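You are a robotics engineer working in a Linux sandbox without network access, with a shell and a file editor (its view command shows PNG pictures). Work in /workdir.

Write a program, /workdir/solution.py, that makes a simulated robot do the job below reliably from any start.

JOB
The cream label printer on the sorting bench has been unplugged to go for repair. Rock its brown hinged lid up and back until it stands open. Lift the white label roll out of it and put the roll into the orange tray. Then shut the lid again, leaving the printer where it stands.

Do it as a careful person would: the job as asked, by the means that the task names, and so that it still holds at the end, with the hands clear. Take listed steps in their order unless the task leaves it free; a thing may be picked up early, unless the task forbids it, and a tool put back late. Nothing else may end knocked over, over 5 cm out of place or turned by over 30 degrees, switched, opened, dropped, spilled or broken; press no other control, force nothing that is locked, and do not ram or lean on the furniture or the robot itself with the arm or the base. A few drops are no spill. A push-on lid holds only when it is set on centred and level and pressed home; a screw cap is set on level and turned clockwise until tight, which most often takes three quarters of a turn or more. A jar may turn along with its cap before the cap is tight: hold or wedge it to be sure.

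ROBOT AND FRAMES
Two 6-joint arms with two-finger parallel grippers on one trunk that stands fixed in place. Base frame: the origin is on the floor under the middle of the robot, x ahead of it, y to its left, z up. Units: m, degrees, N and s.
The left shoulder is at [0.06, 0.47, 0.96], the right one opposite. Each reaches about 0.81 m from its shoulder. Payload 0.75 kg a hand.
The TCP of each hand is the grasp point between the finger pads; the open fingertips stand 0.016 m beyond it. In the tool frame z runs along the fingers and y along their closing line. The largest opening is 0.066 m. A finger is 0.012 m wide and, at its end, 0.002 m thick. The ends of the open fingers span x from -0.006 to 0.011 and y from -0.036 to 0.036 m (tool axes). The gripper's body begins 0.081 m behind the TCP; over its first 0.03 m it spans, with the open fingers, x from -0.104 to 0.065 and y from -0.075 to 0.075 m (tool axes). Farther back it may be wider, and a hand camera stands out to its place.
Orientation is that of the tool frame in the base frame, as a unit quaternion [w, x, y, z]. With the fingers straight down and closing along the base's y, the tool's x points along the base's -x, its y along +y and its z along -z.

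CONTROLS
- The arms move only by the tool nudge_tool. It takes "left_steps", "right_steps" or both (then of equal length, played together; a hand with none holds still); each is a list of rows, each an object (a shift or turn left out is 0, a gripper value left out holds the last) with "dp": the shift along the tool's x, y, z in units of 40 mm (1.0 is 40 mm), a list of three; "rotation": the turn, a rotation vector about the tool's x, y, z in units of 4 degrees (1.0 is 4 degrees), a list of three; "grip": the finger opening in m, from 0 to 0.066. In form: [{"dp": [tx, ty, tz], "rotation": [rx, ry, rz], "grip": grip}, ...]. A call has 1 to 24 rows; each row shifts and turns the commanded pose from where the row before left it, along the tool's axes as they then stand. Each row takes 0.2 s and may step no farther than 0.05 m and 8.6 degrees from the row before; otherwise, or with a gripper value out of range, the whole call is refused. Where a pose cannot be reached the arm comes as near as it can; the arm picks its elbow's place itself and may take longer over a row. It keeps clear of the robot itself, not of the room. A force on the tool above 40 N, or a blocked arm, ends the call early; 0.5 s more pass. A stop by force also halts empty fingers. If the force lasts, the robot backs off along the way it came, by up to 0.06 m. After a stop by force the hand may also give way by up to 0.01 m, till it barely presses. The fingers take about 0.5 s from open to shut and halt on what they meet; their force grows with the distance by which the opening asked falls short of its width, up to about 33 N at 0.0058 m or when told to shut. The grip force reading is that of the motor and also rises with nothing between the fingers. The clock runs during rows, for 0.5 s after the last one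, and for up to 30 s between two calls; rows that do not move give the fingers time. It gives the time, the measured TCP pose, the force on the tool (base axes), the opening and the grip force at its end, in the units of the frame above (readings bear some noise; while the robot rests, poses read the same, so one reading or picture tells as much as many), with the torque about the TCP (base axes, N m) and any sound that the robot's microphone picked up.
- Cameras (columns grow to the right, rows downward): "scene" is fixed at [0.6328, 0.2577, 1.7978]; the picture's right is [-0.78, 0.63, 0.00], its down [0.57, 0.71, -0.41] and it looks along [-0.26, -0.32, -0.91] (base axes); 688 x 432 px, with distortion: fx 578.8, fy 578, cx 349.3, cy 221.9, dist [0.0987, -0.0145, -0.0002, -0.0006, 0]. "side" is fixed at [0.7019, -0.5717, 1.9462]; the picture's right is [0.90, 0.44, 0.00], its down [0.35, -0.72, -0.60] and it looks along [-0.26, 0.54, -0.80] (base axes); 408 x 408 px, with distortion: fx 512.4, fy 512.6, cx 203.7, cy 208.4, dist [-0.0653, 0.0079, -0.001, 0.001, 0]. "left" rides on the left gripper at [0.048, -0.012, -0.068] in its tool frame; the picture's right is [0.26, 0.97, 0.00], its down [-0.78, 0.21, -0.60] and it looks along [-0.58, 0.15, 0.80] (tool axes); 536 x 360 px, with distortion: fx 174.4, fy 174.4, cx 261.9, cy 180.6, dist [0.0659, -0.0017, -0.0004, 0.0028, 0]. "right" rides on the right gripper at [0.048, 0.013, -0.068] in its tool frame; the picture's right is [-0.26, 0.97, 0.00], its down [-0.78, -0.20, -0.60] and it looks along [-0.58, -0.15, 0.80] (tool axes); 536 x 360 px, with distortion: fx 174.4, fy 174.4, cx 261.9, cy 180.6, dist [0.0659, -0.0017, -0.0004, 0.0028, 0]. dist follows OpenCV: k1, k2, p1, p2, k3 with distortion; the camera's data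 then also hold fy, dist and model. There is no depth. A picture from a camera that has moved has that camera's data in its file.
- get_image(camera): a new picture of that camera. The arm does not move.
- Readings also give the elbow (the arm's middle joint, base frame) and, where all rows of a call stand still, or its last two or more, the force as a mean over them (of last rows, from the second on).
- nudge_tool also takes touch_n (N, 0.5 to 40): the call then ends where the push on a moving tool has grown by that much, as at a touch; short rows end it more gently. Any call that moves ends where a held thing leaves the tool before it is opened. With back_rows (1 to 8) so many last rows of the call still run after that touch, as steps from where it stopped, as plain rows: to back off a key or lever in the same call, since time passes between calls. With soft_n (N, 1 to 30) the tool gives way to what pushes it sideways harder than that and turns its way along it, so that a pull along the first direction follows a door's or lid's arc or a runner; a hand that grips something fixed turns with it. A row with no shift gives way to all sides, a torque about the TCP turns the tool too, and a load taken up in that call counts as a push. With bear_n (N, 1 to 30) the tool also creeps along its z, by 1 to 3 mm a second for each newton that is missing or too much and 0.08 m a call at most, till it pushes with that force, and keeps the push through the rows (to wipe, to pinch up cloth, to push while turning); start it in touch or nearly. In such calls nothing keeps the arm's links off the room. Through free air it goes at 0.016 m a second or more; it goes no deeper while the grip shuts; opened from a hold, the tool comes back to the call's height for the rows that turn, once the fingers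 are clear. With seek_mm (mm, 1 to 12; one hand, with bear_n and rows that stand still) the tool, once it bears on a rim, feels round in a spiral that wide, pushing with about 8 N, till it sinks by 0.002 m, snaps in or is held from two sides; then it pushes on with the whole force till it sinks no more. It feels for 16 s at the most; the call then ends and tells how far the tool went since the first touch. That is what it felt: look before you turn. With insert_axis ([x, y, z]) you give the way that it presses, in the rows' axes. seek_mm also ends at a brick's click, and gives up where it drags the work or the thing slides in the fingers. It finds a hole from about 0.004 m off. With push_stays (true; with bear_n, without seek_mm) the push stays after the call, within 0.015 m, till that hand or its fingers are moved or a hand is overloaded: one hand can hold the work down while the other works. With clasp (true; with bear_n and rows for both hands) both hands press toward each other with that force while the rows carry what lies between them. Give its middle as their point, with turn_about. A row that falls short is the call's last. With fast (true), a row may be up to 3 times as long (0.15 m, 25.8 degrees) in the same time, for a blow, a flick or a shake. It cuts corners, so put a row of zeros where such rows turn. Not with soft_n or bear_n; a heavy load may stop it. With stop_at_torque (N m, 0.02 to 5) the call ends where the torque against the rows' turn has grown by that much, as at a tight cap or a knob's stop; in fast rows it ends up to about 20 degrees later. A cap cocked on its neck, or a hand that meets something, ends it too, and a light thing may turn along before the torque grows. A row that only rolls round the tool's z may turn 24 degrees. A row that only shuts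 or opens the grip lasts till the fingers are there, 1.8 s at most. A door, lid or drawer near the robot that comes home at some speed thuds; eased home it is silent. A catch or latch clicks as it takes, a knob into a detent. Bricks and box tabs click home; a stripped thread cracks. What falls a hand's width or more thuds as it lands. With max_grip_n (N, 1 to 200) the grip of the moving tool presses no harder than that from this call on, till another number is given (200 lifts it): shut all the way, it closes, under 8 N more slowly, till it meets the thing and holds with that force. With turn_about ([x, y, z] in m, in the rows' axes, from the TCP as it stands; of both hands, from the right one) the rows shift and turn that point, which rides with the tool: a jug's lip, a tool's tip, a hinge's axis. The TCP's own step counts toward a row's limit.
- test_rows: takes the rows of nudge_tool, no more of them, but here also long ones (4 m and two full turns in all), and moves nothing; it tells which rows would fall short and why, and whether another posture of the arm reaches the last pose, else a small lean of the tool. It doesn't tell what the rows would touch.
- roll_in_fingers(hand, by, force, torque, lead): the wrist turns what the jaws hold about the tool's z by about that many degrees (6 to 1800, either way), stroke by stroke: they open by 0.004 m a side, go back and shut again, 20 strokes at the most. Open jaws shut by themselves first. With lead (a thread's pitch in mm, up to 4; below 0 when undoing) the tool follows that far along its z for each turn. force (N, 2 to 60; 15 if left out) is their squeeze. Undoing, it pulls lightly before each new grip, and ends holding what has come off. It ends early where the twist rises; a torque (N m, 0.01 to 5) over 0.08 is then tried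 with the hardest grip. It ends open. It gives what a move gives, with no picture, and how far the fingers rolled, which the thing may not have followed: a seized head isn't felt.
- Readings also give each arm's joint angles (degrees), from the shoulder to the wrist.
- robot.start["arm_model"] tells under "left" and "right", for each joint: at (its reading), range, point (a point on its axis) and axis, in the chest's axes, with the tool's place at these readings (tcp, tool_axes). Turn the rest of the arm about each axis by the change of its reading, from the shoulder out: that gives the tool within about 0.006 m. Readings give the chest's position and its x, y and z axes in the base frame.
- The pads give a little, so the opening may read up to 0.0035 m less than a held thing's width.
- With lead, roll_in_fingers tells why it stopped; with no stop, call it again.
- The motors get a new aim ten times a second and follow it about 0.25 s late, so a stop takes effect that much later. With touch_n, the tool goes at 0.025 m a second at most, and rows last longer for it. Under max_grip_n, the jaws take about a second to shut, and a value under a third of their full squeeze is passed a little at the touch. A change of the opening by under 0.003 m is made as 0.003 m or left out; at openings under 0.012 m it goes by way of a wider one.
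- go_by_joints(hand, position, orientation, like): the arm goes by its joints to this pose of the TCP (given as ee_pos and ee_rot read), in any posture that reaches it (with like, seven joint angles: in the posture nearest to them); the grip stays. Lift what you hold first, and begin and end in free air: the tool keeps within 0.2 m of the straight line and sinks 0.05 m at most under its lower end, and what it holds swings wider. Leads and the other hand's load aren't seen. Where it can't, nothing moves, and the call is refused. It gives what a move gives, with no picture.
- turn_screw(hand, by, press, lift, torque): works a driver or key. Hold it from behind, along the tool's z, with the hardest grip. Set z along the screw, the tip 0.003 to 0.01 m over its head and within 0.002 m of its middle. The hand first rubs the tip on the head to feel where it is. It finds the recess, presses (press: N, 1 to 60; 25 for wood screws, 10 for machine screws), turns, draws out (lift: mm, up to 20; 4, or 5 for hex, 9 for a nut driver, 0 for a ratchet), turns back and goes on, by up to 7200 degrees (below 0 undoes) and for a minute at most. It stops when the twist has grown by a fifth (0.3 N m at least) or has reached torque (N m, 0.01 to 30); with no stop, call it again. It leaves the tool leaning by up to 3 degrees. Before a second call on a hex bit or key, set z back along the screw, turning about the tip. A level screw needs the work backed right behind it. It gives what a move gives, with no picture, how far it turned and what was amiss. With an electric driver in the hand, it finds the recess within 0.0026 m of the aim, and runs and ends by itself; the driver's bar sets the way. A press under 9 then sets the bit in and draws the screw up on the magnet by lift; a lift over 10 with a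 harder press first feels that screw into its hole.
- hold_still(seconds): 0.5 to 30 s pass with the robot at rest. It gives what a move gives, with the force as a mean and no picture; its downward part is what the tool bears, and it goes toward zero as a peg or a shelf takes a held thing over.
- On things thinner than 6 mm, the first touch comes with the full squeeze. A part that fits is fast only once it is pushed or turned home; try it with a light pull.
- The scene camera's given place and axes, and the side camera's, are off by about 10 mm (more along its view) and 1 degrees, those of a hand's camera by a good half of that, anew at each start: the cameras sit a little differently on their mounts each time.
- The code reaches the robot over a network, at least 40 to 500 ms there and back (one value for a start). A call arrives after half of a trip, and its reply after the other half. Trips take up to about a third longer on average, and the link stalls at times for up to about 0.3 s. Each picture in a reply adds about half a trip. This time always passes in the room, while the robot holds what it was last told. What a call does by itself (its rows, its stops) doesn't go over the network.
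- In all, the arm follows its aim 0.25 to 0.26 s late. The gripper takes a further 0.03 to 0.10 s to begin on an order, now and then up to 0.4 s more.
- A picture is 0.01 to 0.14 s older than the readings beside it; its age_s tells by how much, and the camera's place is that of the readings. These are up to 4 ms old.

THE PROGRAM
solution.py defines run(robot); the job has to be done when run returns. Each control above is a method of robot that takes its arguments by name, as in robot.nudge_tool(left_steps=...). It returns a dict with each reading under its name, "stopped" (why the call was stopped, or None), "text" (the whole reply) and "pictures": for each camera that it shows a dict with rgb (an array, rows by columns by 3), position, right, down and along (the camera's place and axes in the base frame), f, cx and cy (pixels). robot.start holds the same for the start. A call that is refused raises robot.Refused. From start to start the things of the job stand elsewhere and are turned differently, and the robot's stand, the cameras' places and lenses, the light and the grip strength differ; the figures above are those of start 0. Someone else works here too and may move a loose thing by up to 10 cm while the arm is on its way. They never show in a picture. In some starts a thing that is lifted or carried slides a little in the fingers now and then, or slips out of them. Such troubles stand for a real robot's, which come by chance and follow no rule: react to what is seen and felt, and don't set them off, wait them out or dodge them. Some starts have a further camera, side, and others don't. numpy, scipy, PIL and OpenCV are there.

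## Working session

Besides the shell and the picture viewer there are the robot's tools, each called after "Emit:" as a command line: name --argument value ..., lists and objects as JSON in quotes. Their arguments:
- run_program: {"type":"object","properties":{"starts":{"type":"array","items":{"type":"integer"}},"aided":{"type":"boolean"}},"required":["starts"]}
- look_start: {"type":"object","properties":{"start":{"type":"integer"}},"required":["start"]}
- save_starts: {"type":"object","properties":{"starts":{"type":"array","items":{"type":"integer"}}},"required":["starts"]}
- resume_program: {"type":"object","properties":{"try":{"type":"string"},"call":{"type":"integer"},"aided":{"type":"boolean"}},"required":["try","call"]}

Start 0 reads:
clock: 0.0
left_ee_pos: [0.2624, 0.1245, 1.1752]
left_ee_rot: [-0.004, 0.0, 1.0, 0.005]
left_wrist_force: [-0.9, 1.6, -0.9]
left_torque: [-0.06, -0.01, -0.01]
left_grip_width: 0.066
left_grasp_force: 0.0
left_joint angles: [59.6, 15.7, 0.0, 46.0, 0.1, 119.0, 59.6]
left_elbow: [0.13, 0.35, 1.233]
right_ee_pos: [0.2706, -0.1049, 1.1749]
right_ee_rot: [-0.003, -0.001, 1.0, -0.004]
right_wrist_force: [0.1, 2.1, 0.8]
right_torque: [-0.07, 0.07, -0.01]
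right_grip_width: 0.066
right_grasp_force: 0.1
right_joint angles: [60.0, 22.6, 0.0, 34.9, 0.0, 123.1, 59.8]
right_elbow: [0.1451, -0.3219, 1.2139]
chest position: [0.0001, -0.0002, 0.9604]
chest axes: [[1.0, 0.0, 0.0], [0.0, 1.0, 0.0], [0.0, 0.0, 1.0]]
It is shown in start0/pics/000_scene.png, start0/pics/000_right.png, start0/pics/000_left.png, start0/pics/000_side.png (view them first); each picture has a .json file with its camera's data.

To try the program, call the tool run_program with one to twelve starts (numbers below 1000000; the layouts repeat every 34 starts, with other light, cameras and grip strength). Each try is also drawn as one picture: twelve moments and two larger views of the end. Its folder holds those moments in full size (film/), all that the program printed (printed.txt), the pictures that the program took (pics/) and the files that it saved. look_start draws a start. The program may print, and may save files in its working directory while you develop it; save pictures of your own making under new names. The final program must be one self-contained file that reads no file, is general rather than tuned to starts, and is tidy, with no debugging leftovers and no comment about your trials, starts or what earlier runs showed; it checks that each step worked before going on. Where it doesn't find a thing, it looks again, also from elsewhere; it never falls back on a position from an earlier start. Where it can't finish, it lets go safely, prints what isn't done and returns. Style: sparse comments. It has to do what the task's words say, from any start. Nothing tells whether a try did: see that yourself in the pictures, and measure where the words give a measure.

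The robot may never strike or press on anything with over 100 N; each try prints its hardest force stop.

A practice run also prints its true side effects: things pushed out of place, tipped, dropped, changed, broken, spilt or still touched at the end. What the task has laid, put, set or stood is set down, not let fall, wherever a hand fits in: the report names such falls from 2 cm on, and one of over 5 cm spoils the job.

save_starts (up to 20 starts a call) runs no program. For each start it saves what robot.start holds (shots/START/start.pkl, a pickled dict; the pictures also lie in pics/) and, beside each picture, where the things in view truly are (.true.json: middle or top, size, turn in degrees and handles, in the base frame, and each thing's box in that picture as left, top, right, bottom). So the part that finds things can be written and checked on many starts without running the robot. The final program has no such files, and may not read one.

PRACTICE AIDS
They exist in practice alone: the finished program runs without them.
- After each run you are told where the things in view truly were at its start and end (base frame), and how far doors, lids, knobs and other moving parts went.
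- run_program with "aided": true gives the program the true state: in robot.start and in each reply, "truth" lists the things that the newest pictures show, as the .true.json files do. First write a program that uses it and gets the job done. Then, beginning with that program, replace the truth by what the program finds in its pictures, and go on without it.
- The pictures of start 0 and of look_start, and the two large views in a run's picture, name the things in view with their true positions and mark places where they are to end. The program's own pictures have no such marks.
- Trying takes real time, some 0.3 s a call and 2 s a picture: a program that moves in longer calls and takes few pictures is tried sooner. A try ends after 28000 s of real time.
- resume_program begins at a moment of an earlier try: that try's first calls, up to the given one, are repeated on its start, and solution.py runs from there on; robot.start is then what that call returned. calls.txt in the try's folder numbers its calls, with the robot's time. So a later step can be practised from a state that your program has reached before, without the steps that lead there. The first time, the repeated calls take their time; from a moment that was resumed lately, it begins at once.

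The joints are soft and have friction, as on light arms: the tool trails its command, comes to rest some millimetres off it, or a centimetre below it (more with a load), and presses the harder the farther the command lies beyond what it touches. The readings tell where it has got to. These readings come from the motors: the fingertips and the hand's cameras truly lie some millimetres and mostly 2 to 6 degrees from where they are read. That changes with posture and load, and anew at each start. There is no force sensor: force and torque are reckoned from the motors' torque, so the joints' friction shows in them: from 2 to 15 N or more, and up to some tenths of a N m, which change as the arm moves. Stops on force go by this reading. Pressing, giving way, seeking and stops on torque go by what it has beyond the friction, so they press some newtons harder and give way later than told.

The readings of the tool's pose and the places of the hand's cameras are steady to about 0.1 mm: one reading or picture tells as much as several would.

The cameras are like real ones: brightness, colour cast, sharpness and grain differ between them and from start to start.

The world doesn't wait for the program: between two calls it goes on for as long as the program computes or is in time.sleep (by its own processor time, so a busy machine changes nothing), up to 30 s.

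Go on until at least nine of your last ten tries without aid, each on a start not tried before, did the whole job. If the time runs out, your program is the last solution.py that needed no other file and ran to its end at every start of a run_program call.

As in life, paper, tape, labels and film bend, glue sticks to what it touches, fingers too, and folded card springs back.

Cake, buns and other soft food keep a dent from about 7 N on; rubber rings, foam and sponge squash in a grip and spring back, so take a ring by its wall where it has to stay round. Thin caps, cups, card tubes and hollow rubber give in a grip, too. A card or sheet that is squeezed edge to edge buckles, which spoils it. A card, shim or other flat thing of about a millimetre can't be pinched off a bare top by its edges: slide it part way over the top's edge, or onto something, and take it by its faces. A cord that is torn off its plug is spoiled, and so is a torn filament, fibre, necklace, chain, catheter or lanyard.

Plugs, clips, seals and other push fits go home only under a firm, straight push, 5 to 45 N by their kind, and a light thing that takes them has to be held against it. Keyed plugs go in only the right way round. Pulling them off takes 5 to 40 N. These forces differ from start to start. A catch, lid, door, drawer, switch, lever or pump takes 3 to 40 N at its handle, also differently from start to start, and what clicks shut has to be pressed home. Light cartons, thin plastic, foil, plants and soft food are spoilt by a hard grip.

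```bash
cd /workdir; ls -laR . | head -50; cat start0/pics/*.json; nproc; free -g; python3 -c "import cv2, scipy, numpy, sys; print(cv2.__version__, scipy.__version__, numpy.__version__, sys.version)"
```

```text
.:
total 16
drwxr-xr-x  4 agent agent 4096 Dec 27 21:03 .
drwxr-xr-x 22 root  root  4096 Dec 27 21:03 ..
drwxr-xr-x  2 agent agent 4096 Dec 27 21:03 pics
drwxr-xr-x  3 agent agent 4096 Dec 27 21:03 start0

./pics:
total 8
drwxr-xr-x 2 agent agent 4096 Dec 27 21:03 .
drwxr-xr-x 4 agent agent 4096 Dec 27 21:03 ..

./start0:
total 12
drwxr-xr-x 3 agent agent 4096 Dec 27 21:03 .
drwxr-xr-x 4 agent agent 4096 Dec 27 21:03 ..
drwxr-xr-x 2 agent agent 4096 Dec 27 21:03 pics

./start0/pics:
total 1216
drwxr-xr-x 2 agent agent   4096 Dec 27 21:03 .
drwxr-xr-x 3 agent agent   4096 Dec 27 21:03 ..
-rw-r--r-- 1 agent agent    275 Jan  1  1970 000_left.json
-rw-r--r-- 1 agent agent 267572 Jan  1  1970 000_left.png
-rw-r--r-- 1 agent agent    280 Jan  1  1970 000_right.json
-rw-r--r-- 1 agent agent 258664 Jan  1  1970 000_right.png
-rw-r--r-- 1 agent agent    277 Jan  1  1970 000_scene.json
-rw-r--r-- 1 agent agent 404216 Jan  1  1970 000_scene.png
-rw-r--r-- 1 agent agent    273 Jan  1  1970 000_side.json
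-rw-r--r-- 1 agent agent 282276 Jan  1  1970 000_side.png
{"position": [0.2154, 0.1119, 1.2436], "right": [-0.2555, 0.9668, 0.0116], "down": [0.7802, 0.199, 0.5931], "along": [0.571, 0.1605, -0.8051], "f": 174.4, "cx": 261.9, "cy": 180.6, "fy": 174.4, "dist": [0.0659, -0.0017, -0.0004, 0.0028, 0], "model": "radial", "age_s": 0.034}{"position": [0.2238, -0.0919, 1.2439], "right": [0.2541, 0.9671, -0.0109], "down": [0.7798, -0.1982, 0.5939], "along": [0.5722, -0.1593, -0.8045], "f": 174.4, "cx": 261.9, "cy": 180.6, "fy": 174.4, "dist": [0.0659, -0.0017, -0.0004, 0.0028, 0], "model": "radial", "age_s": 0.032}{"position": [0.6328, 0.2577, 1.7978], "right": [-0.7774, 0.629, 0.0], "down": [0.5742, 0.7097, -0.4081], "along": [-0.2567, -0.3173, -0.9129], "f": 578.8, "cx": 349.3, "cy": 221.9, "fy": 578.0, "dist": [0.0987, -0.0145, -0.0002, -0.0006, 0], "model": "radial", "age_s": 0.062}{"position": [0.7019, -0.5717, 1.9462], "right": [0.899, 0.438, 0.0], "down": [0.3505, -0.7194, -0.5997], "along": [-0.2627, 0.5391, -0.8002], "f": 512.4, "cx": 203.7, "cy": 208.4, "fy": 512.6, "dist": [-0.0653, 0.0079, -0.001, 0.001, 0], "model": "radial", "age_s": 0.066}2
               total        used        free      shared  buff/cache   available
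Mem:               3           0           3           0           0           3
Swap:              0           0           0
4.12.0 1.16.1 2.3.5 3.13.15 (main, Aug  5 2026, 12:25:43) [GCC 15.3.0]
```

View /workdir/start0/pics/000_scene.png

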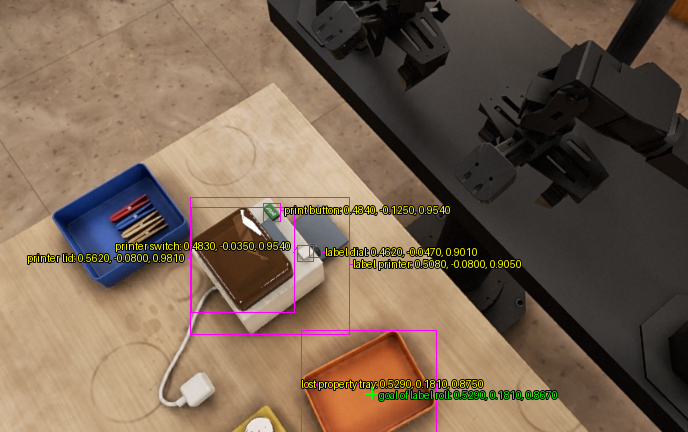

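View /workdir/start0/pics/000_side.png

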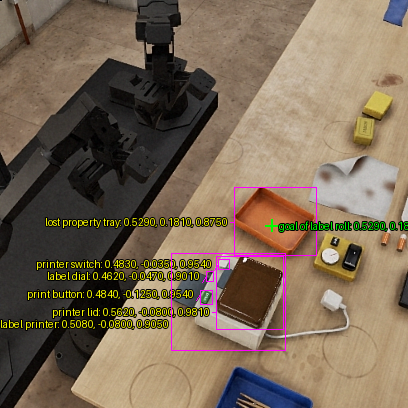

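View /workdir/start0/pics/000_left.png

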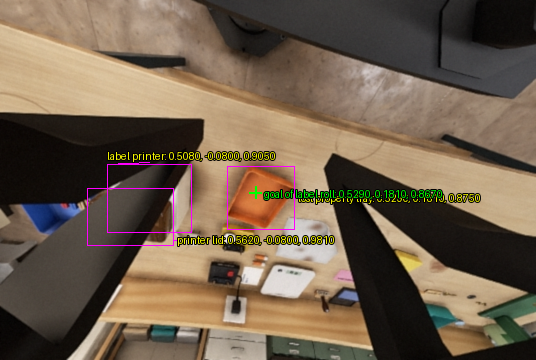

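View /workdir/start0/pics/000_right.png

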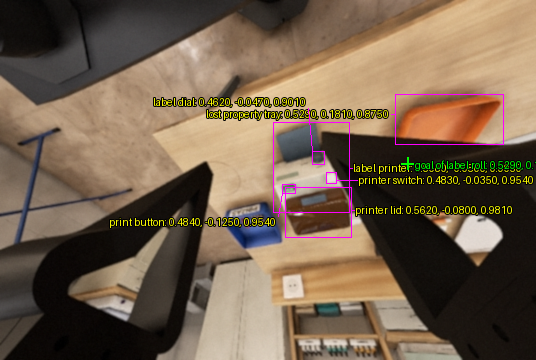

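Emit:
save_starts --starts '[0,1,2,3,4,5,6,7,8,9,10,11,12,13,14,15,16,17,18,19]'

```text
shots/0: start.pkl, pics/000_scene.true.json, pics/000_right.true.json, pics/000_left.true.json, pics/000_side.true.json
shots/1: start.pkl, pics/000_scene.true.json, pics/000_right.true.json, pics/000_left.true.json, pics/000_side.true.json
shots/2: start.pkl, pics/000_scene.true.json, pics/000_right.true.json, pics/000_left.true.json, pics/000_side.true.json
shots/3: start.pkl, pics/000_scene.true.json, pics/000_right.true.json, pics/000_left.true.json, pics/000_side.true.json
shots/4: start.pkl, pics/000_scene.true.json, pics/000_right.true.json, pics/000_left.true.json, pics/000_side.true.json
shots/5: start.pkl, pics/000_scene.true.json, pics/000_right.true.json, pics/000_left.true.json, pics/000_side.true.json
shots/6: start.pkl, pics/000_scene.true.json, pics/000_right.true.json, pics/000_left.true.json, pics/000_side.true.json
shots/7: start.pkl, pics/000_scene.true.json, pics/000_right.true.json, pics/000_left.true.json, pics/000_side.true.json
shots/8: start.pkl, pics/000_scene.true.json, pics/000_right.true.json, pics/000_left.true.json, pics/000_side.true.json
shots/9: start.pkl, pics/000_scene.true.json, pics/000_right.true.json, pics/000_left.true.json, pics/000_side.true.json
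shots/10: start.pkl, pics/000_scene.true.json, pics/000_right.true.json, pics/000_left.true.json, pics/000_side.true.json
shots/11: start.pkl, pics/000_scene.true.json, pics/000_right.true.json, pics/000_left.true.json, pics/000_side.true.json
shots/12: start.pkl, pics/000_scene.true.json, pics/000_right.true.json, pics/000_left.true.json, pics/000_side.true.json
shots/13: start.pkl, pics/000_scene.true.json, pics/000_right.true.json, pics/000_left.true.json, pics/000_side.true.json
shots/14: start.pkl, pics/000_scene.true.json, pics/000_right.true.json, pics/000_left.true.json, pics/000_side.true.json
shots/15: start.pkl, pics/000_scene.true.json, pics/000_right.true.json, pics/000_left.true.json, pics/000_side.true.json
shots/16: start.pkl, pics/000_scene.true.json, pics/000_right.true.json, pics/000_left.true.json, pics/000_side.true.json
shots/17: start.pkl, pics/000_scene.true.json, pics/000_right.true.json, pics/000_left.true.json, pics/000_side.true.json
shots/18: start.pkl, pics/000_scene.true.json, pics/000_right.true.json, pics/000_left.true.json, pics/000_side.true.json
shots/19: start.pkl, pics/000_scene.true.json, pics/000_right.true.json, pics/000_left.true.json, pics/000_side.true.json
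```

Emit:
save_starts --starts '[20,21,22,23,24,25,26,27,28,29,30,31,32,33]'

```text
shots/20: start.pkl, pics/000_scene.true.json, pics/000_right.true.json, pics/000_left.true.json, pics/000_side.true.json
shots/21: start.pkl, pics/000_scene.true.json, pics/000_right.true.json, pics/000_left.true.json, pics/000_side.true.json
shots/22: start.pkl, pics/000_scene.true.json, pics/000_right.true.json, pics/000_left.true.json, pics/000_side.true.json
shots/23: start.pkl, pics/000_scene.true.json, pics/000_right.true.json, pics/000_left.true.json, pics/000_side.true.json
shots/24: start.pkl, pics/000_scene.true.json, pics/000_right.true.json, pics/000_left.true.json, pics/000_side.true.json
shots/25: start.pkl, pics/000_scene.true.json, pics/000_right.true.json, pics/000_left.true.json, pics/000_side.true.json
shots/26: start.pkl, pics/000_scene.true.json, pics/000_right.true.json, pics/000_left.true.json, pics/000_side.true.json
shots/27: start.pkl, pics/000_scene.true.json, pics/000_right.true.json, pics/000_left.true.json, pics/000_side.true.json
shots/28: start.pkl, pics/000_scene.true.json, pics/000_right.true.json, pics/000_left.true.json, pics/000_side.true.json
shots/29: start.pkl, pics/000_scene.true.json, pics/000_right.true.json, pics/000_left.true.json, pics/000_side.true.json
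shots/30: start.pkl, pics/000_scene.true.json, pics/000_right.true.json, pics/000_left.true.json, pics/000_side.true.json
shots/31: start.pkl, pics/000_scene.true.json, pics/000_right.true.json, pics/000_left.true.json, pics/000_side.true.json
shots/32: start.pkl, pics/000_scene.true.json, pics/000_right.true.json, pics/000_left.true.json, pics/000_side.true.json
shots/33: start.pkl, pics/000_scene.true.json, pics/000_right.true.json, pics/000_left.true.json, pics/000_side.true.json
```

```bash
cd /workdir; ls shots/0 shots/0/pics; cat shots/0/pics/000_scene.true.json; echo; python3 -c "
import pickle,pprint
s=pickle.load(open('shots/0/start.pkl','rb'))
for k,v in s.items():
    if k=='pictures':
        for c,p in v.items(): print(c,{a:(b if a!='rgb' else b.shape) for a,b in p.items()})
    else: print(k); pprint.pprint(v,width=200)
"
```

```text
shots/0:
pics
start.pkl

shots/0/pics:
000_left.json
000_left.png
000_left.true.json
000_right.json
000_right.png
000_right.true.json
000_scene.json
000_scene.png
000_scene.true.json
000_side.json
000_side.png
000_side.true.json
{"time_s": 0.0, "things": [{"name": "printer lid", "centre": [0.562, -0.08, 0.981], "handles": [[0.505, -0.08, 0.983]], "moves": "turns", "axis": [0.0, 1.0, 0.0], "pivot": [0.617, -0.08, 0.954], "now": -0.0, "shut_open": [0.0, 95.0], "box": [191, 207, 294, 312]}, {"name": "lost property tray", "centre": [0.529, 0.181, 0.875], "size": [0.17, 0.13, 0.03], "yaw": 169.0, "tilt": 0, "foot_top_z": [0.86, 0.89], "box": [301, 330, 436, 444]}, {"name": "print button", "centre": [0.484, -0.125, 0.954], "handles": [[0.484, -0.125, 0.958]], "moves": "slides", "axis": [0.0, 0.0, -1.0], "now": -0.0, "shut_open": [0.0, 0.004], "box": [263, 203, 280, 221]}, {"name": "printer switch", "centre": [0.483, -0.035, 0.954],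 "handles": [[0.484, -0.035, 0.958]], "moves": "turns", "axis": [0.0, 1.0, 0.0], "pivot": [0.484, -0.035, 0.951], "now": -0.0, "shut_open": [0.0, 18.0], "box": [297, 245, 313, 261]}, {"name": "label dial", "centre": [0.462, -0.047, 0.901], "handles": [[0.46, -0.047, 0.901]], "moves": "turns", "axis": [1.0, 0.0, 0.0], "pivot": [0.47, -0.047, 0.901], "now": 0.0, "shut_open": [0.0, 180.0], "box": [309, 243, 321, 257]}, {"name": "label printer", "centre": [0.508, -0.08, 0.905], "size": [0.15, 0.225, 0.091], "yaw": -90.0, "tilt": 0, "foot_top_z": [0.86, 0.951], "box": [190, 197, 349, 334]}]}
stopped
None
text
('clock: 0.0\n'
 'left_ee_pos: [0.2624, 0.1245, 1.1752]\n'
 'left_ee_rot: [-0.004, 0.0, 1.0, 0.005]\n'
 'left_wrist_force: [-0.9, 1.6, -0.9]\n'
 'left_torque: [-0.06, -0.01, -0.01]\n'
 'left_grip_width: 0.066\n'
 'left_grasp_force: 0.0\n'
 'left_joint angles: [59.6, 15.7, 0.0, 46.0, 0.1, 119.0, 59.6]\n'
 'left_elbow: [0.13, 0.35, 1.233]\n'
 'right_ee_pos: [0.2706, -0.1049, 1.1749]\n'
 'right_ee_rot: [-0.003, -0.001, 1.0, -0.004]\n'
 'right_wrist_force: [0.1, 2.1, 0.8]\n'
 'right_torque: [-0.07, 0.07, -0.01]\n'
 'right_grip_width: 0.066\n'
 'right_grasp_force: 0.1\n'
 'right_joint angles: [60.0, 22.6, 0.0, 34.9, 0.0, 123.1, 59.8]\n'
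 'right_elbow: [0.1451, -0.3219, 1.2139]\n'
 'chest position: [0.0001, -0.0002, 0.9604]\n'
 'chest axes: [[1.0, 0.0, 0.0], [0.0, 1.0, 0.0], [0.0, 0.0, 1.0]]')
clock
0.0
left_ee_pos
[0.2624, 0.1245, 1.1752]
left_ee_rot
[-0.004, 0.0, 1.0, 0.005]
left_wrist_force
[-0.9, 1.6, -0.9]
left_torque
[-0.06, -0.01, -0.01]
left_grip_width
0.066
left_grasp_force
0.0
left_joint angles
[59.6, 15.7, 0.0, 46.0, 0.1, 119.0, 59.6]
left_elbow
[0.13, 0.35, 1.233]
right_ee_pos
[0.2706, -0.1049, 1.1749]
right_ee_rot
[-0.003, -0.001, 1.0, -0.004]
right_wrist_force
[0.1, 2.1, 0.8]
right_torque
[-0.07, 0.07, -0.01]
right_grip_width
0.066
right_grasp_force
0.1
right_joint angles
[60.0, 22.6, 0.0, 34.9, 0.0, 123.1, 59.8]
right_elbow
[0.1451, -0.3219, 1.2139]
chest position
[0.0001, -0.0002, 0.9604]
chest axes
[[1.0, 0.0, 0.0], [0.0, 1.0, 0.0], [0.0, 0.0, 1.0]]
scene {'position': array([0.6328, 0.2577, 1.7978]), 'right': array([-0.7774,  0.629 ,  0.    ]), 'down': array([ 0.5742,  0.7097, -0.4081]), 'along': array([-0.2567, -0.3173, -0.9129]), 'f': 578.8, 'cx': 349.3, 'cy': 221.9, 'fy': 578.0, 'dist': array([ 0.0987, -0.0145, -0.0002, -0.0006,  0.    ]), 'model': 'radial', 'age_s': 0.062, 'rgb': (432, 688, 3)}
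right {'position': array([ 0.2238, -0.0919,  1.2439]), 'right': array([ 0.2541,  0.9671, -0.0109]), 'down': array([ 0.7798, -0.1982,  0.5939]), 'along': array([ 0.5722, -0.1593, -0.8045]), 'f': 174.4, 'cx': 261.9, 'cy': 180.6, 'fy': 174.4, 'dist': array([ 0.0659, -0.0017, -0.0004,  0.0028,  0.    ]), 'model': 'radial', 'age_s': 0.032, 'rgb': (360, 536, 3)}
left {'position': array([0.2154, 0.1119, 1.2436]), 'right': array([-0.2555,  0.9668,  0.0116]), 'down': array([0.7802, 0.199 , 0.5931]), 'along': array([ 0.571 ,  0.1605, -0.8051]), 'f': 174.4, 'cx': 261.9, 'cy': 180.6, 'fy': 174.4, 'dist': array([ 0.0659, -0.0017, -0.0004,  0.0028,  0.    ]), 'model': 'radial', 'age_s': 0.034, 'rgb': (360, 536, 3)}
side {'position': array([ 0.7019, -0.5717,  1.9462]), 'right': array([0.899, 0.438, 0.   ]), 'down': array([ 0.3505, -0.7194, -0.5997]), 'along': array([-0.2627,  0.5391, -0.8002]), 'f': 512.4, 'cx': 203.7, 'cy': 208.4, 'fy': 512.6, 'dist': array([-0.0653,  0.0079, -0.001 ,  0.001 ,  0.    ]), 'model': 'radial', 'age_s': 0.066, 'rgb': (408, 408, 3)}
arm_model
{'left': {'at': [59.61, 15.74, 0.0, 45.97, 0.07, 119.0, 59.59],
          'axis': [[0.0, 0.0, -1.0], [0.8626, 0.5059, 0.0], [0.0, 0.0, 0.0], [0.8626, 0.5059, 0.0], [-0.4454, 0.7595, -0.474], [0.8629, 0.5054, -0.001], [0.0071, -0.01, 0.9999]],
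          'point': [[0.06, 0.47, -0.048], [0.06, 0.47, 0.0], [0.06, 0.47, 0.0], [0.1302, 0.3504, 0.2726], [0.2192, 0.1985, 0.3674], [0.2638, 0.1225, 0.4148], [0.263, 0.1236, 0.3101]],
          'range': [[-175.0, 175.0], [-104.0, 70.0], [0.0, 0.0], [2.0, 178.0], [-175.0, 175.0], [-105.0, 126.0], [-175.0, 175.0]],
          'slides': [False, False, False, False, False, False, False],
          'tcp': [0.2624, 0.1245, 0.2151],
          'tool_axes': [[-1.0, 0.0002, 0.0063], [0.0002, 1.0, 0.01], [-0.0063, 0.01, -0.9999]]},
 'right': {'at': [60.02, 22.65, 0.0, 34.93, 0.02, 123.06, 59.84],
           'axis': [[0.0, 0.0, 1.0], [-0.8662, 0.4997, 0.0], [0.0, 0.0, 0.0], [-0.8662, 0.4997, 0.0], [0.4218, 0.7312, 0.5362], [-0.8663, 0.4995, 0.0004], [-0.0058, -0.0094, -0.9999]],
           'point': [[0.06, -0.47, -0.0481], [0.06, -0.47, 0.0], [0.06, -0.47, 0.0], [0.1452, -0.3223, 0.2539], [0.2295, -0.1761, 0.3612], [0.2717, -0.103, 0.4148], [0.2711, -0.104, 0.3101]],
           'range': [[-175.0, 175.0], [-104.0, 70.0], [0.0, 0.0], [2.0, 178.0], [-175.0, 175.0], [-105.0, 126.0], [-175.0, 175.0]],
           'slides': [False, False, False, False, False, False, False],
           'tcp': [0.2706, -0.1049, 0.2151],
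           'tool_axes': [[-1.0, -0.0025, 0.0051], [-0.0026, 1.0, -0.0094], [-0.005, -0.0094, -0.9999]]}}
```

```bash
cd /workdir; cat > tab.py <<'E'
import json,pickle,numpy as np
for i in range(34):
    T={}
    for c in ['scene','side','left','right']:
        try:
            for t in json.load(open(f'shots/{i}/pics/000_{c}.true.json'))['things']: T[t['name']]=t
        except FileNotFoundError: pass
    s=pickle.load(open(f'shots/{i}/start.pkl','rb'))
    p=T['label printer'];l=T['printer lid'];t=T['lost property tray']
    print(i,'pr',p['centre'],p['size'],p['yaw'],p['foot_top_z'],'piv',l['pivot'],'h',l['handles'],l['shut_open'],'tray',t['centre'],t['size'],t['yaw'],list(s['pictures']),s['chest position'], len(T))
E
python3 tab.py
python3 - <<'E'
import cv2,numpy as np
for c in ['scene','side','left','right']:
  for k,r in enumerate([range(0,12),range(12,24),range(24,34)]):
    ims=[]
    for i in r:
        im=cv2.imread(f'/workdir/shots/{i}/pics/000_{c}.png')
        if im is None: im=np.zeros((100,100,3),np.uint8)
        im=cv2.resize(im,(560,352) if c!='side' else (408,408)); cv2.putText(im,str(i),(5,25),0,0.9,(0,255,0),2); ims.append(im)
    while len(ims)<12: ims.append(ims[0]*0)
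    cv2.imwrite(f'/workdir/pics/m_{c}_{k}.jpg',np.vstack([np.hstack(ims[j:j+3]) for j in range(0,12,3)]))
E
```

```text
0 pr [0.508, -0.08, 0.905] [0.15, 0.225, 0.091] -90.0 [0.86, 0.951] piv [0.617, -0.08, 0.954] h [[0.505, -0.08, 0.983]] [0.0, 95.0] tray [0.529, 0.181, 0.875] [0.17, 0.13, 0.03] 169.0 ['scene', 'right', 'left', 'side'] [0.0001, -0.0002, 0.9604] 6
1 pr [0.508, -0.08, 0.905] [0.15, 0.225, 0.091] -90.0 [0.86, 0.951] piv [0.617, -0.08, 0.954] h [[0.505, -0.08, 0.983]] [0.0, 95.0] tray [0.477, 0.14, 0.875] [0.17, 0.13, 0.03] 131.0 ['scene', 'right', 'left', 'side'] [0.0001, 0.0001, 0.9601] 6
2 pr [0.558, -0.03, 0.905] [0.15, 0.225, 0.091] -90.0 [0.86, 0.951] piv [0.667, -0.03, 0.954] h [[0.555, -0.03, 0.983]] [0.0, 95.0] tray [0.58, 0.155, 0.875] [0.17, 0.13, 0.03] -93.0 ['scene', 'right', 'left', 'side'] [-0.0001, -0.0, 0.9599] 6
3 pr [0.508, -0.08, 0.905] [0.15, 0.225, 0.091] -90.0 [0.86, 0.951] piv [0.617, -0.08, 0.954] h [[0.505, -0.08, 0.983]] [0.0, 95.0] tray [0.51, 0.137, 0.875] [0.17, 0.13, 0.03] 170.0 ['scene', 'right', 'left', 'side'] [0.0, -0.0, 0.9597] 6
4 pr [0.508, -0.08, 0.905] [0.15, 0.225, 0.091] -90.0 [0.86, 0.951] piv [0.617, -0.08, 0.954] h [[0.505, -0.08, 0.983]] [0.0, 95.0] tray [0.397, 0.153, 0.875] [0.17, 0.13, 0.03] -159.0 ['scene', 'right', 'left', 'side'] [0.0002, 0.0001, 0.96] 6
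5 pr [0.508, 0.02, 0.905] [0.15, 0.225, 0.091] -90.0 [0.86, 0.951] piv [0.617, 0.02, 0.954] h [[0.505, 0.02, 0.983]] [0.0, 95.0] tray [0.458, 0.31, 0.875] [0.17, 0.13, 0.03] 35.0 ['scene', 'right', 'left', 'side'] [-0.0002, 0.0, 0.9598] 5
6 pr [0.508, 0.02, 0.905] [0.15, 0.225, 0.091] -90.0 [0.86, 0.951] piv [0.617, 0.02, 0.954] h [[0.505, 0.02, 0.983]] [0.0, 95.0] tray [0.493, 0.244, 0.875] [0.17, 0.13, 0.03] 51.0 ['scene', 'right', 'left', 'side'] [-0.0001, 0.0001, 0.9599] 6
7 pr [0.508, -0.03, 0.905] [0.15, 0.225, 0.091] -90.0 [0.86, 0.951] piv [0.617, -0.03, 0.954] h [[0.505, -0.03, 0.983]] [0.0, 95.0] tray [0.538, 0.174, 0.875] [0.17, 0.13, 0.03] 66.0 ['scene', 'right', 'left', 'side'] [-0.0001, 0.0, 0.9599] 6
8 pr [0.558, -0.13, 0.905] [0.15, 0.225, 0.091] -90.0 [0.86, 0.951] piv [0.667, -0.13, 0.954] h [[0.555, -0.13, 0.983]] [0.0, 95.0] tray [0.516, 0.178, 0.875] [0.17, 0.13, 0.03] 86.0 ['scene', 'right', 'left', 'side'] [-0.0001, -0.0, 0.9599] 6
9 pr [0.508, 0.02, 0.905] [0.15, 0.225, 0.091] -90.0 [0.86, 0.951] piv [0.617, 0.02, 0.954] h [[0.505, 0.02, 0.983]] [0.0, 95.0] tray [0.451, 0.35, 0.875] [0.17, 0.13, 0.03] 50.0 ['scene', 'right', 'left', 'side'] [0.0001, -0.0001, 0.9601] 6
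10 pr [0.508, -0.08, 0.905] [0.15, 0.225, 0.091] -90.0 [0.86, 0.951] piv [0.617, -0.08, 0.954] h [[0.505, -0.08, 0.983]] [0.0, 95.0] tray [0.435, 0.166, 0.875] [0.17, 0.13, 0.03] -9.0 ['scene', 'right', 'left', 'side'] [-0.0001, -0.0, 0.9601] 6
11 pr [0.508, 0.02, 0.905] [0.15, 0.225, 0.091] -90.0 [0.86, 0.951] piv [0.617, 0.02, 0.954] h [[0.505, 0.02, 0.983]] [0.0, 95.0] tray [0.457, 0.317, 0.875] [0.17, 0.13, 0.03] -170.0 ['scene', 'right', 'left', 'side'] [-0.0, 0.0001, 0.9601] 6
12 pr [0.508, -0.08, 0.905] [0.15, 0.225, 0.091] -90.0 [0.86, 0.951] piv [0.617, -0.08, 0.954] h [[0.505, -0.08, 0.983]] [0.0, 95.0] tray [0.458, 0.247, 0.875] [0.17, 0.13, 0.03] -131.0 ['scene', 'right', 'left', 'side'] [-0.0, -0.0001, 0.96] 6
13 pr [0.508, -0.08, 0.905] [0.15, 0.225, 0.091] -90.0 [0.86, 0.951] piv [0.617, -0.08, 0.954] h [[0.505, -0.08, 0.983]] [0.0, 95.0] tray [0.457, 0.207, 0.875] [0.17, 0.13, 0.03] 29.0 ['scene', 'right', 'left', 'side'] [0.0001, -0.0, 0.96] 6
14 pr [0.508, -0.08, 0.905] [0.15, 0.225, 0.091] -90.0 [0.86, 0.951] piv [0.617, -0.08, 0.954] h [[0.505, -0.08, 0.983]] [0.0, 95.0] tray [0.409, 0.145, 0.875] [0.17, 0.13, 0.03] -159.0 ['scene', 'right', 'left', 'side'] [-0.0, 0.0, 0.9599] 6
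15 pr [0.508, -0.03, 0.905] [0.15, 0.225, 0.091] -90.0 [0.86, 0.951] piv [0.617, -0.03, 0.954] h [[0.505, -0.03, 0.983]] [0.0, 95.0] tray [0.473, 0.158, 0.875] [0.17, 0.13, 0.03] -9.0 ['scene', 'right', 'left', 'side'] [-0.0, -0.0, 0.96] 6
16 pr [0.508, -0.18, 0.905] [0.15, 0.225, 0.091] -90.0 [0.86, 0.951] piv [0.617, -0.18, 0.954] h [[0.505, -0.18, 0.983]] [0.0, 95.0] tray [0.535, 0.086, 0.875] [0.17, 0.13, 0.03] -143.0 ['scene', 'right', 'left', 'side'] [-0.0001, -0.0001, 0.9598] 6
17 pr [0.508, 0.02, 0.905] [0.15, 0.225, 0.091] -90.0 [0.86, 0.951] piv [0.617, 0.02, 0.954] h [[0.505, 0.02, 0.983]] [0.0, 95.0] tray [0.444, 0.295, 0.875] [0.17, 0.13, 0.03] 79.0 ['scene', 'right', 'left', 'side'] [-0.0001, 0.0, 0.9598] 6
18 pr [0.508, 0.02, 0.905] [0.15, 0.225, 0.091] -90.0 [0.86, 0.951] piv [0.617, 0.02, 0.954] h [[0.505, 0.02, 0.983]] [0.0, 95.0] tray [0.46, 0.322, 0.875] [0.17, 0.13, 0.03] 163.0 ['scene', 'right', 'left', 'side'] [0.0001, -0.0001, 0.96] 6
19 pr [0.508, -0.08, 0.905] [0.15, 0.225, 0.091] -90.0 [0.86, 0.951] piv [0.617, -0.08, 0.954] h [[0.505, -0.08, 0.983]] [0.0, 95.0] tray [0.432, 0.231, 0.875] [0.17, 0.13, 0.03] 36.0 ['scene', 'right', 'left', 'side'] [-0.0, 0.0, 0.96] 6
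20 pr [0.508, 0.02, 0.905] [0.15, 0.225, 0.091] -90.0 [0.86, 0.951] piv [0.617, 0.02, 0.954] h [[0.505, 0.02, 0.983]] [0.0, 95.0] tray [0.428, 0.248, 0.875] [0.17, 0.13, 0.03] -72.0 ['scene', 'right', 'left', 'side'] [0.0001, 0.0001, 0.9601] 6
21 pr [0.558, -0.13, 0.905] [0.15, 0.225, 0.091] -90.0 [0.86, 0.951] piv [0.667, -0.13, 0.954] h [[0.555, -0.13, 0.983]] [0.0, 95.0] tray [0.478, 0.08, 0.875] [0.17, 0.13, 0.03] 50.0 ['scene', 'right', 'left', 'side'] [0.0001, -0.0001, 0.9599] 6
22 pr [0.508, 0.02, 0.905] [0.15, 0.225, 0.091] -90.0 [0.86, 0.951] piv [0.617, 0.02, 0.954] h [[0.505, 0.02, 0.983]] [0.0, 95.0] tray [0.456, 0.279, 0.875] [0.17, 0.13, 0.03] 105.0 ['scene', 'right', 'left', 'side'] [-0.0001, 0.0, 0.9601] 6
23 pr [0.508, 0.02, 0.905] [0.15, 0.225, 0.091] -90.0 [0.86, 0.951] piv [0.617, 0.02, 0.954] h [[0.505, 0.02, 0.983]] [0.0, 95.0] tray [0.454, 0.304, 0.875] [0.17, 0.13, 0.03] 74.0 ['scene', 'right', 'left', 'side'] [-0.0, 0.0001, 0.9601] 6
24 pr [0.508, -0.18, 0.905] [0.15, 0.225, 0.091] -90.0 [0.86, 0.951] piv [0.617, -0.18, 0.954] h [[0.505, -0.18, 0.983]] [0.0, 95.0] tray [0.437, 0.126, 0.875] [0.17, 0.13, 0.03] 96.0 ['scene', 'right', 'left', 'side'] [-0.0, -0.0, 0.96] 6
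25 pr [0.508, 0.02, 0.905] [0.15, 0.225, 0.091] -90.0 [0.86, 0.951] piv [0.617, 0.02, 0.954] h [[0.505, 0.02, 0.983]] [0.0, 95.0] tray [0.516, 0.281, 0.875] [0.17, 0.13, 0.03] -165.0 ['scene', 'right', 'left', 'side'] [0.0001, 0.0001, 0.96] 6
26 pr [0.508, 0.02, 0.905] [0.15, 0.225, 0.091] -90.0 [0.86, 0.951] piv [0.617, 0.02, 0.954] h [[0.505, 0.02, 0.983]] [0.0, 95.0] tray [0.508, 0.275, 0.875] [0.17, 0.13, 0.03] 93.0 ['scene', 'right', 'left', 'side'] [-0.0001, 0.0, 0.96] 6
27 pr [0.508, 0.02, 0.905] [0.15, 0.225, 0.091] -90.0 [0.86, 0.951] piv [0.617, 0.02, 0.954] h [[0.505, 0.02, 0.983]] [0.0, 95.0] tray [0.563, 0.251, 0.875] [0.17, 0.13, 0.03] -96.0 ['scene', 'right', 'left', 'side'] [-0.0001, 0.0001, 0.96] 6
28 pr [0.508, -0.08, 0.905] [0.15, 0.225, 0.091] -90.0 [0.86, 0.951] piv [0.617, -0.08, 0.954] h [[0.505, -0.08, 0.983]] [0.0, 95.0] tray [0.471, 0.152, 0.875] [0.17, 0.13, 0.03] 137.0 ['scene', 'right', 'left', 'side'] [-0.0001, -0.0001, 0.9601] 6
29 pr [0.508, 0.02, 0.905] [0.15, 0.225, 0.091] -90.0 [0.86, 0.951] piv [0.617, 0.02, 0.954] h [[0.505, 0.02, 0.983]] [0.0, 95.0] tray [0.549, 0.233, 0.875] [0.17, 0.13, 0.03] 65.0 ['scene', 'right', 'left', 'side'] [-0.0001, 0.0001, 0.96] 6
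30 pr [0.508, 0.02, 0.905] [0.15, 0.225, 0.091] -90.0 [0.86, 0.951] piv [0.617, 0.02, 0.954] h [[0.505, 0.02, 0.983]] [0.0, 95.0] tray [0.469, 0.315, 0.875] [0.17, 0.13, 0.03] -82.0 ['scene', 'right', 'left', 'side'] [-0.0001, 0.0001, 0.9599] 6
31 pr [0.508, -0.18, 0.905] [0.15, 0.225, 0.091] -90.0 [0.86, 0.951] piv [0.617, -0.18, 0.954] h [[0.505, -0.18, 0.983]] [0.0, 95.0] tray [0.435, 0.109, 0.875] [0.17, 0.13, 0.03] 136.0 ['scene', 'right', 'left', 'side'] [-0.0001, -0.0, 0.9599] 6
32 pr [0.508, -0.03, 0.905] [0.15, 0.225, 0.091] -90.0 [0.86, 0.951] piv [0.617, -0.03, 0.954] h [[0.505, -0.03, 0.983]] [0.0, 95.0] tray [0.463, 0.176, 0.875] [0.17, 0.13, 0.03] 23.0 ['scene', 'right', 'left', 'side'] [-0.0001, 0.0, 0.96] 6
33 pr [0.508, 0.02, 0.905] [0.15, 0.225, 0.091] -90.0 [0.86, 0.951] piv [0.617, 0.02, 0.954] h [[0.505, 0.02, 0.983]] [0.0, 95.0] tray [0.438, 0.24, 0.875] [0.17, 0.13, 0.03] -143.0 ['scene', 'right', 'left', 'side'] [0.0, 0.0001, 0.9599] 6
```

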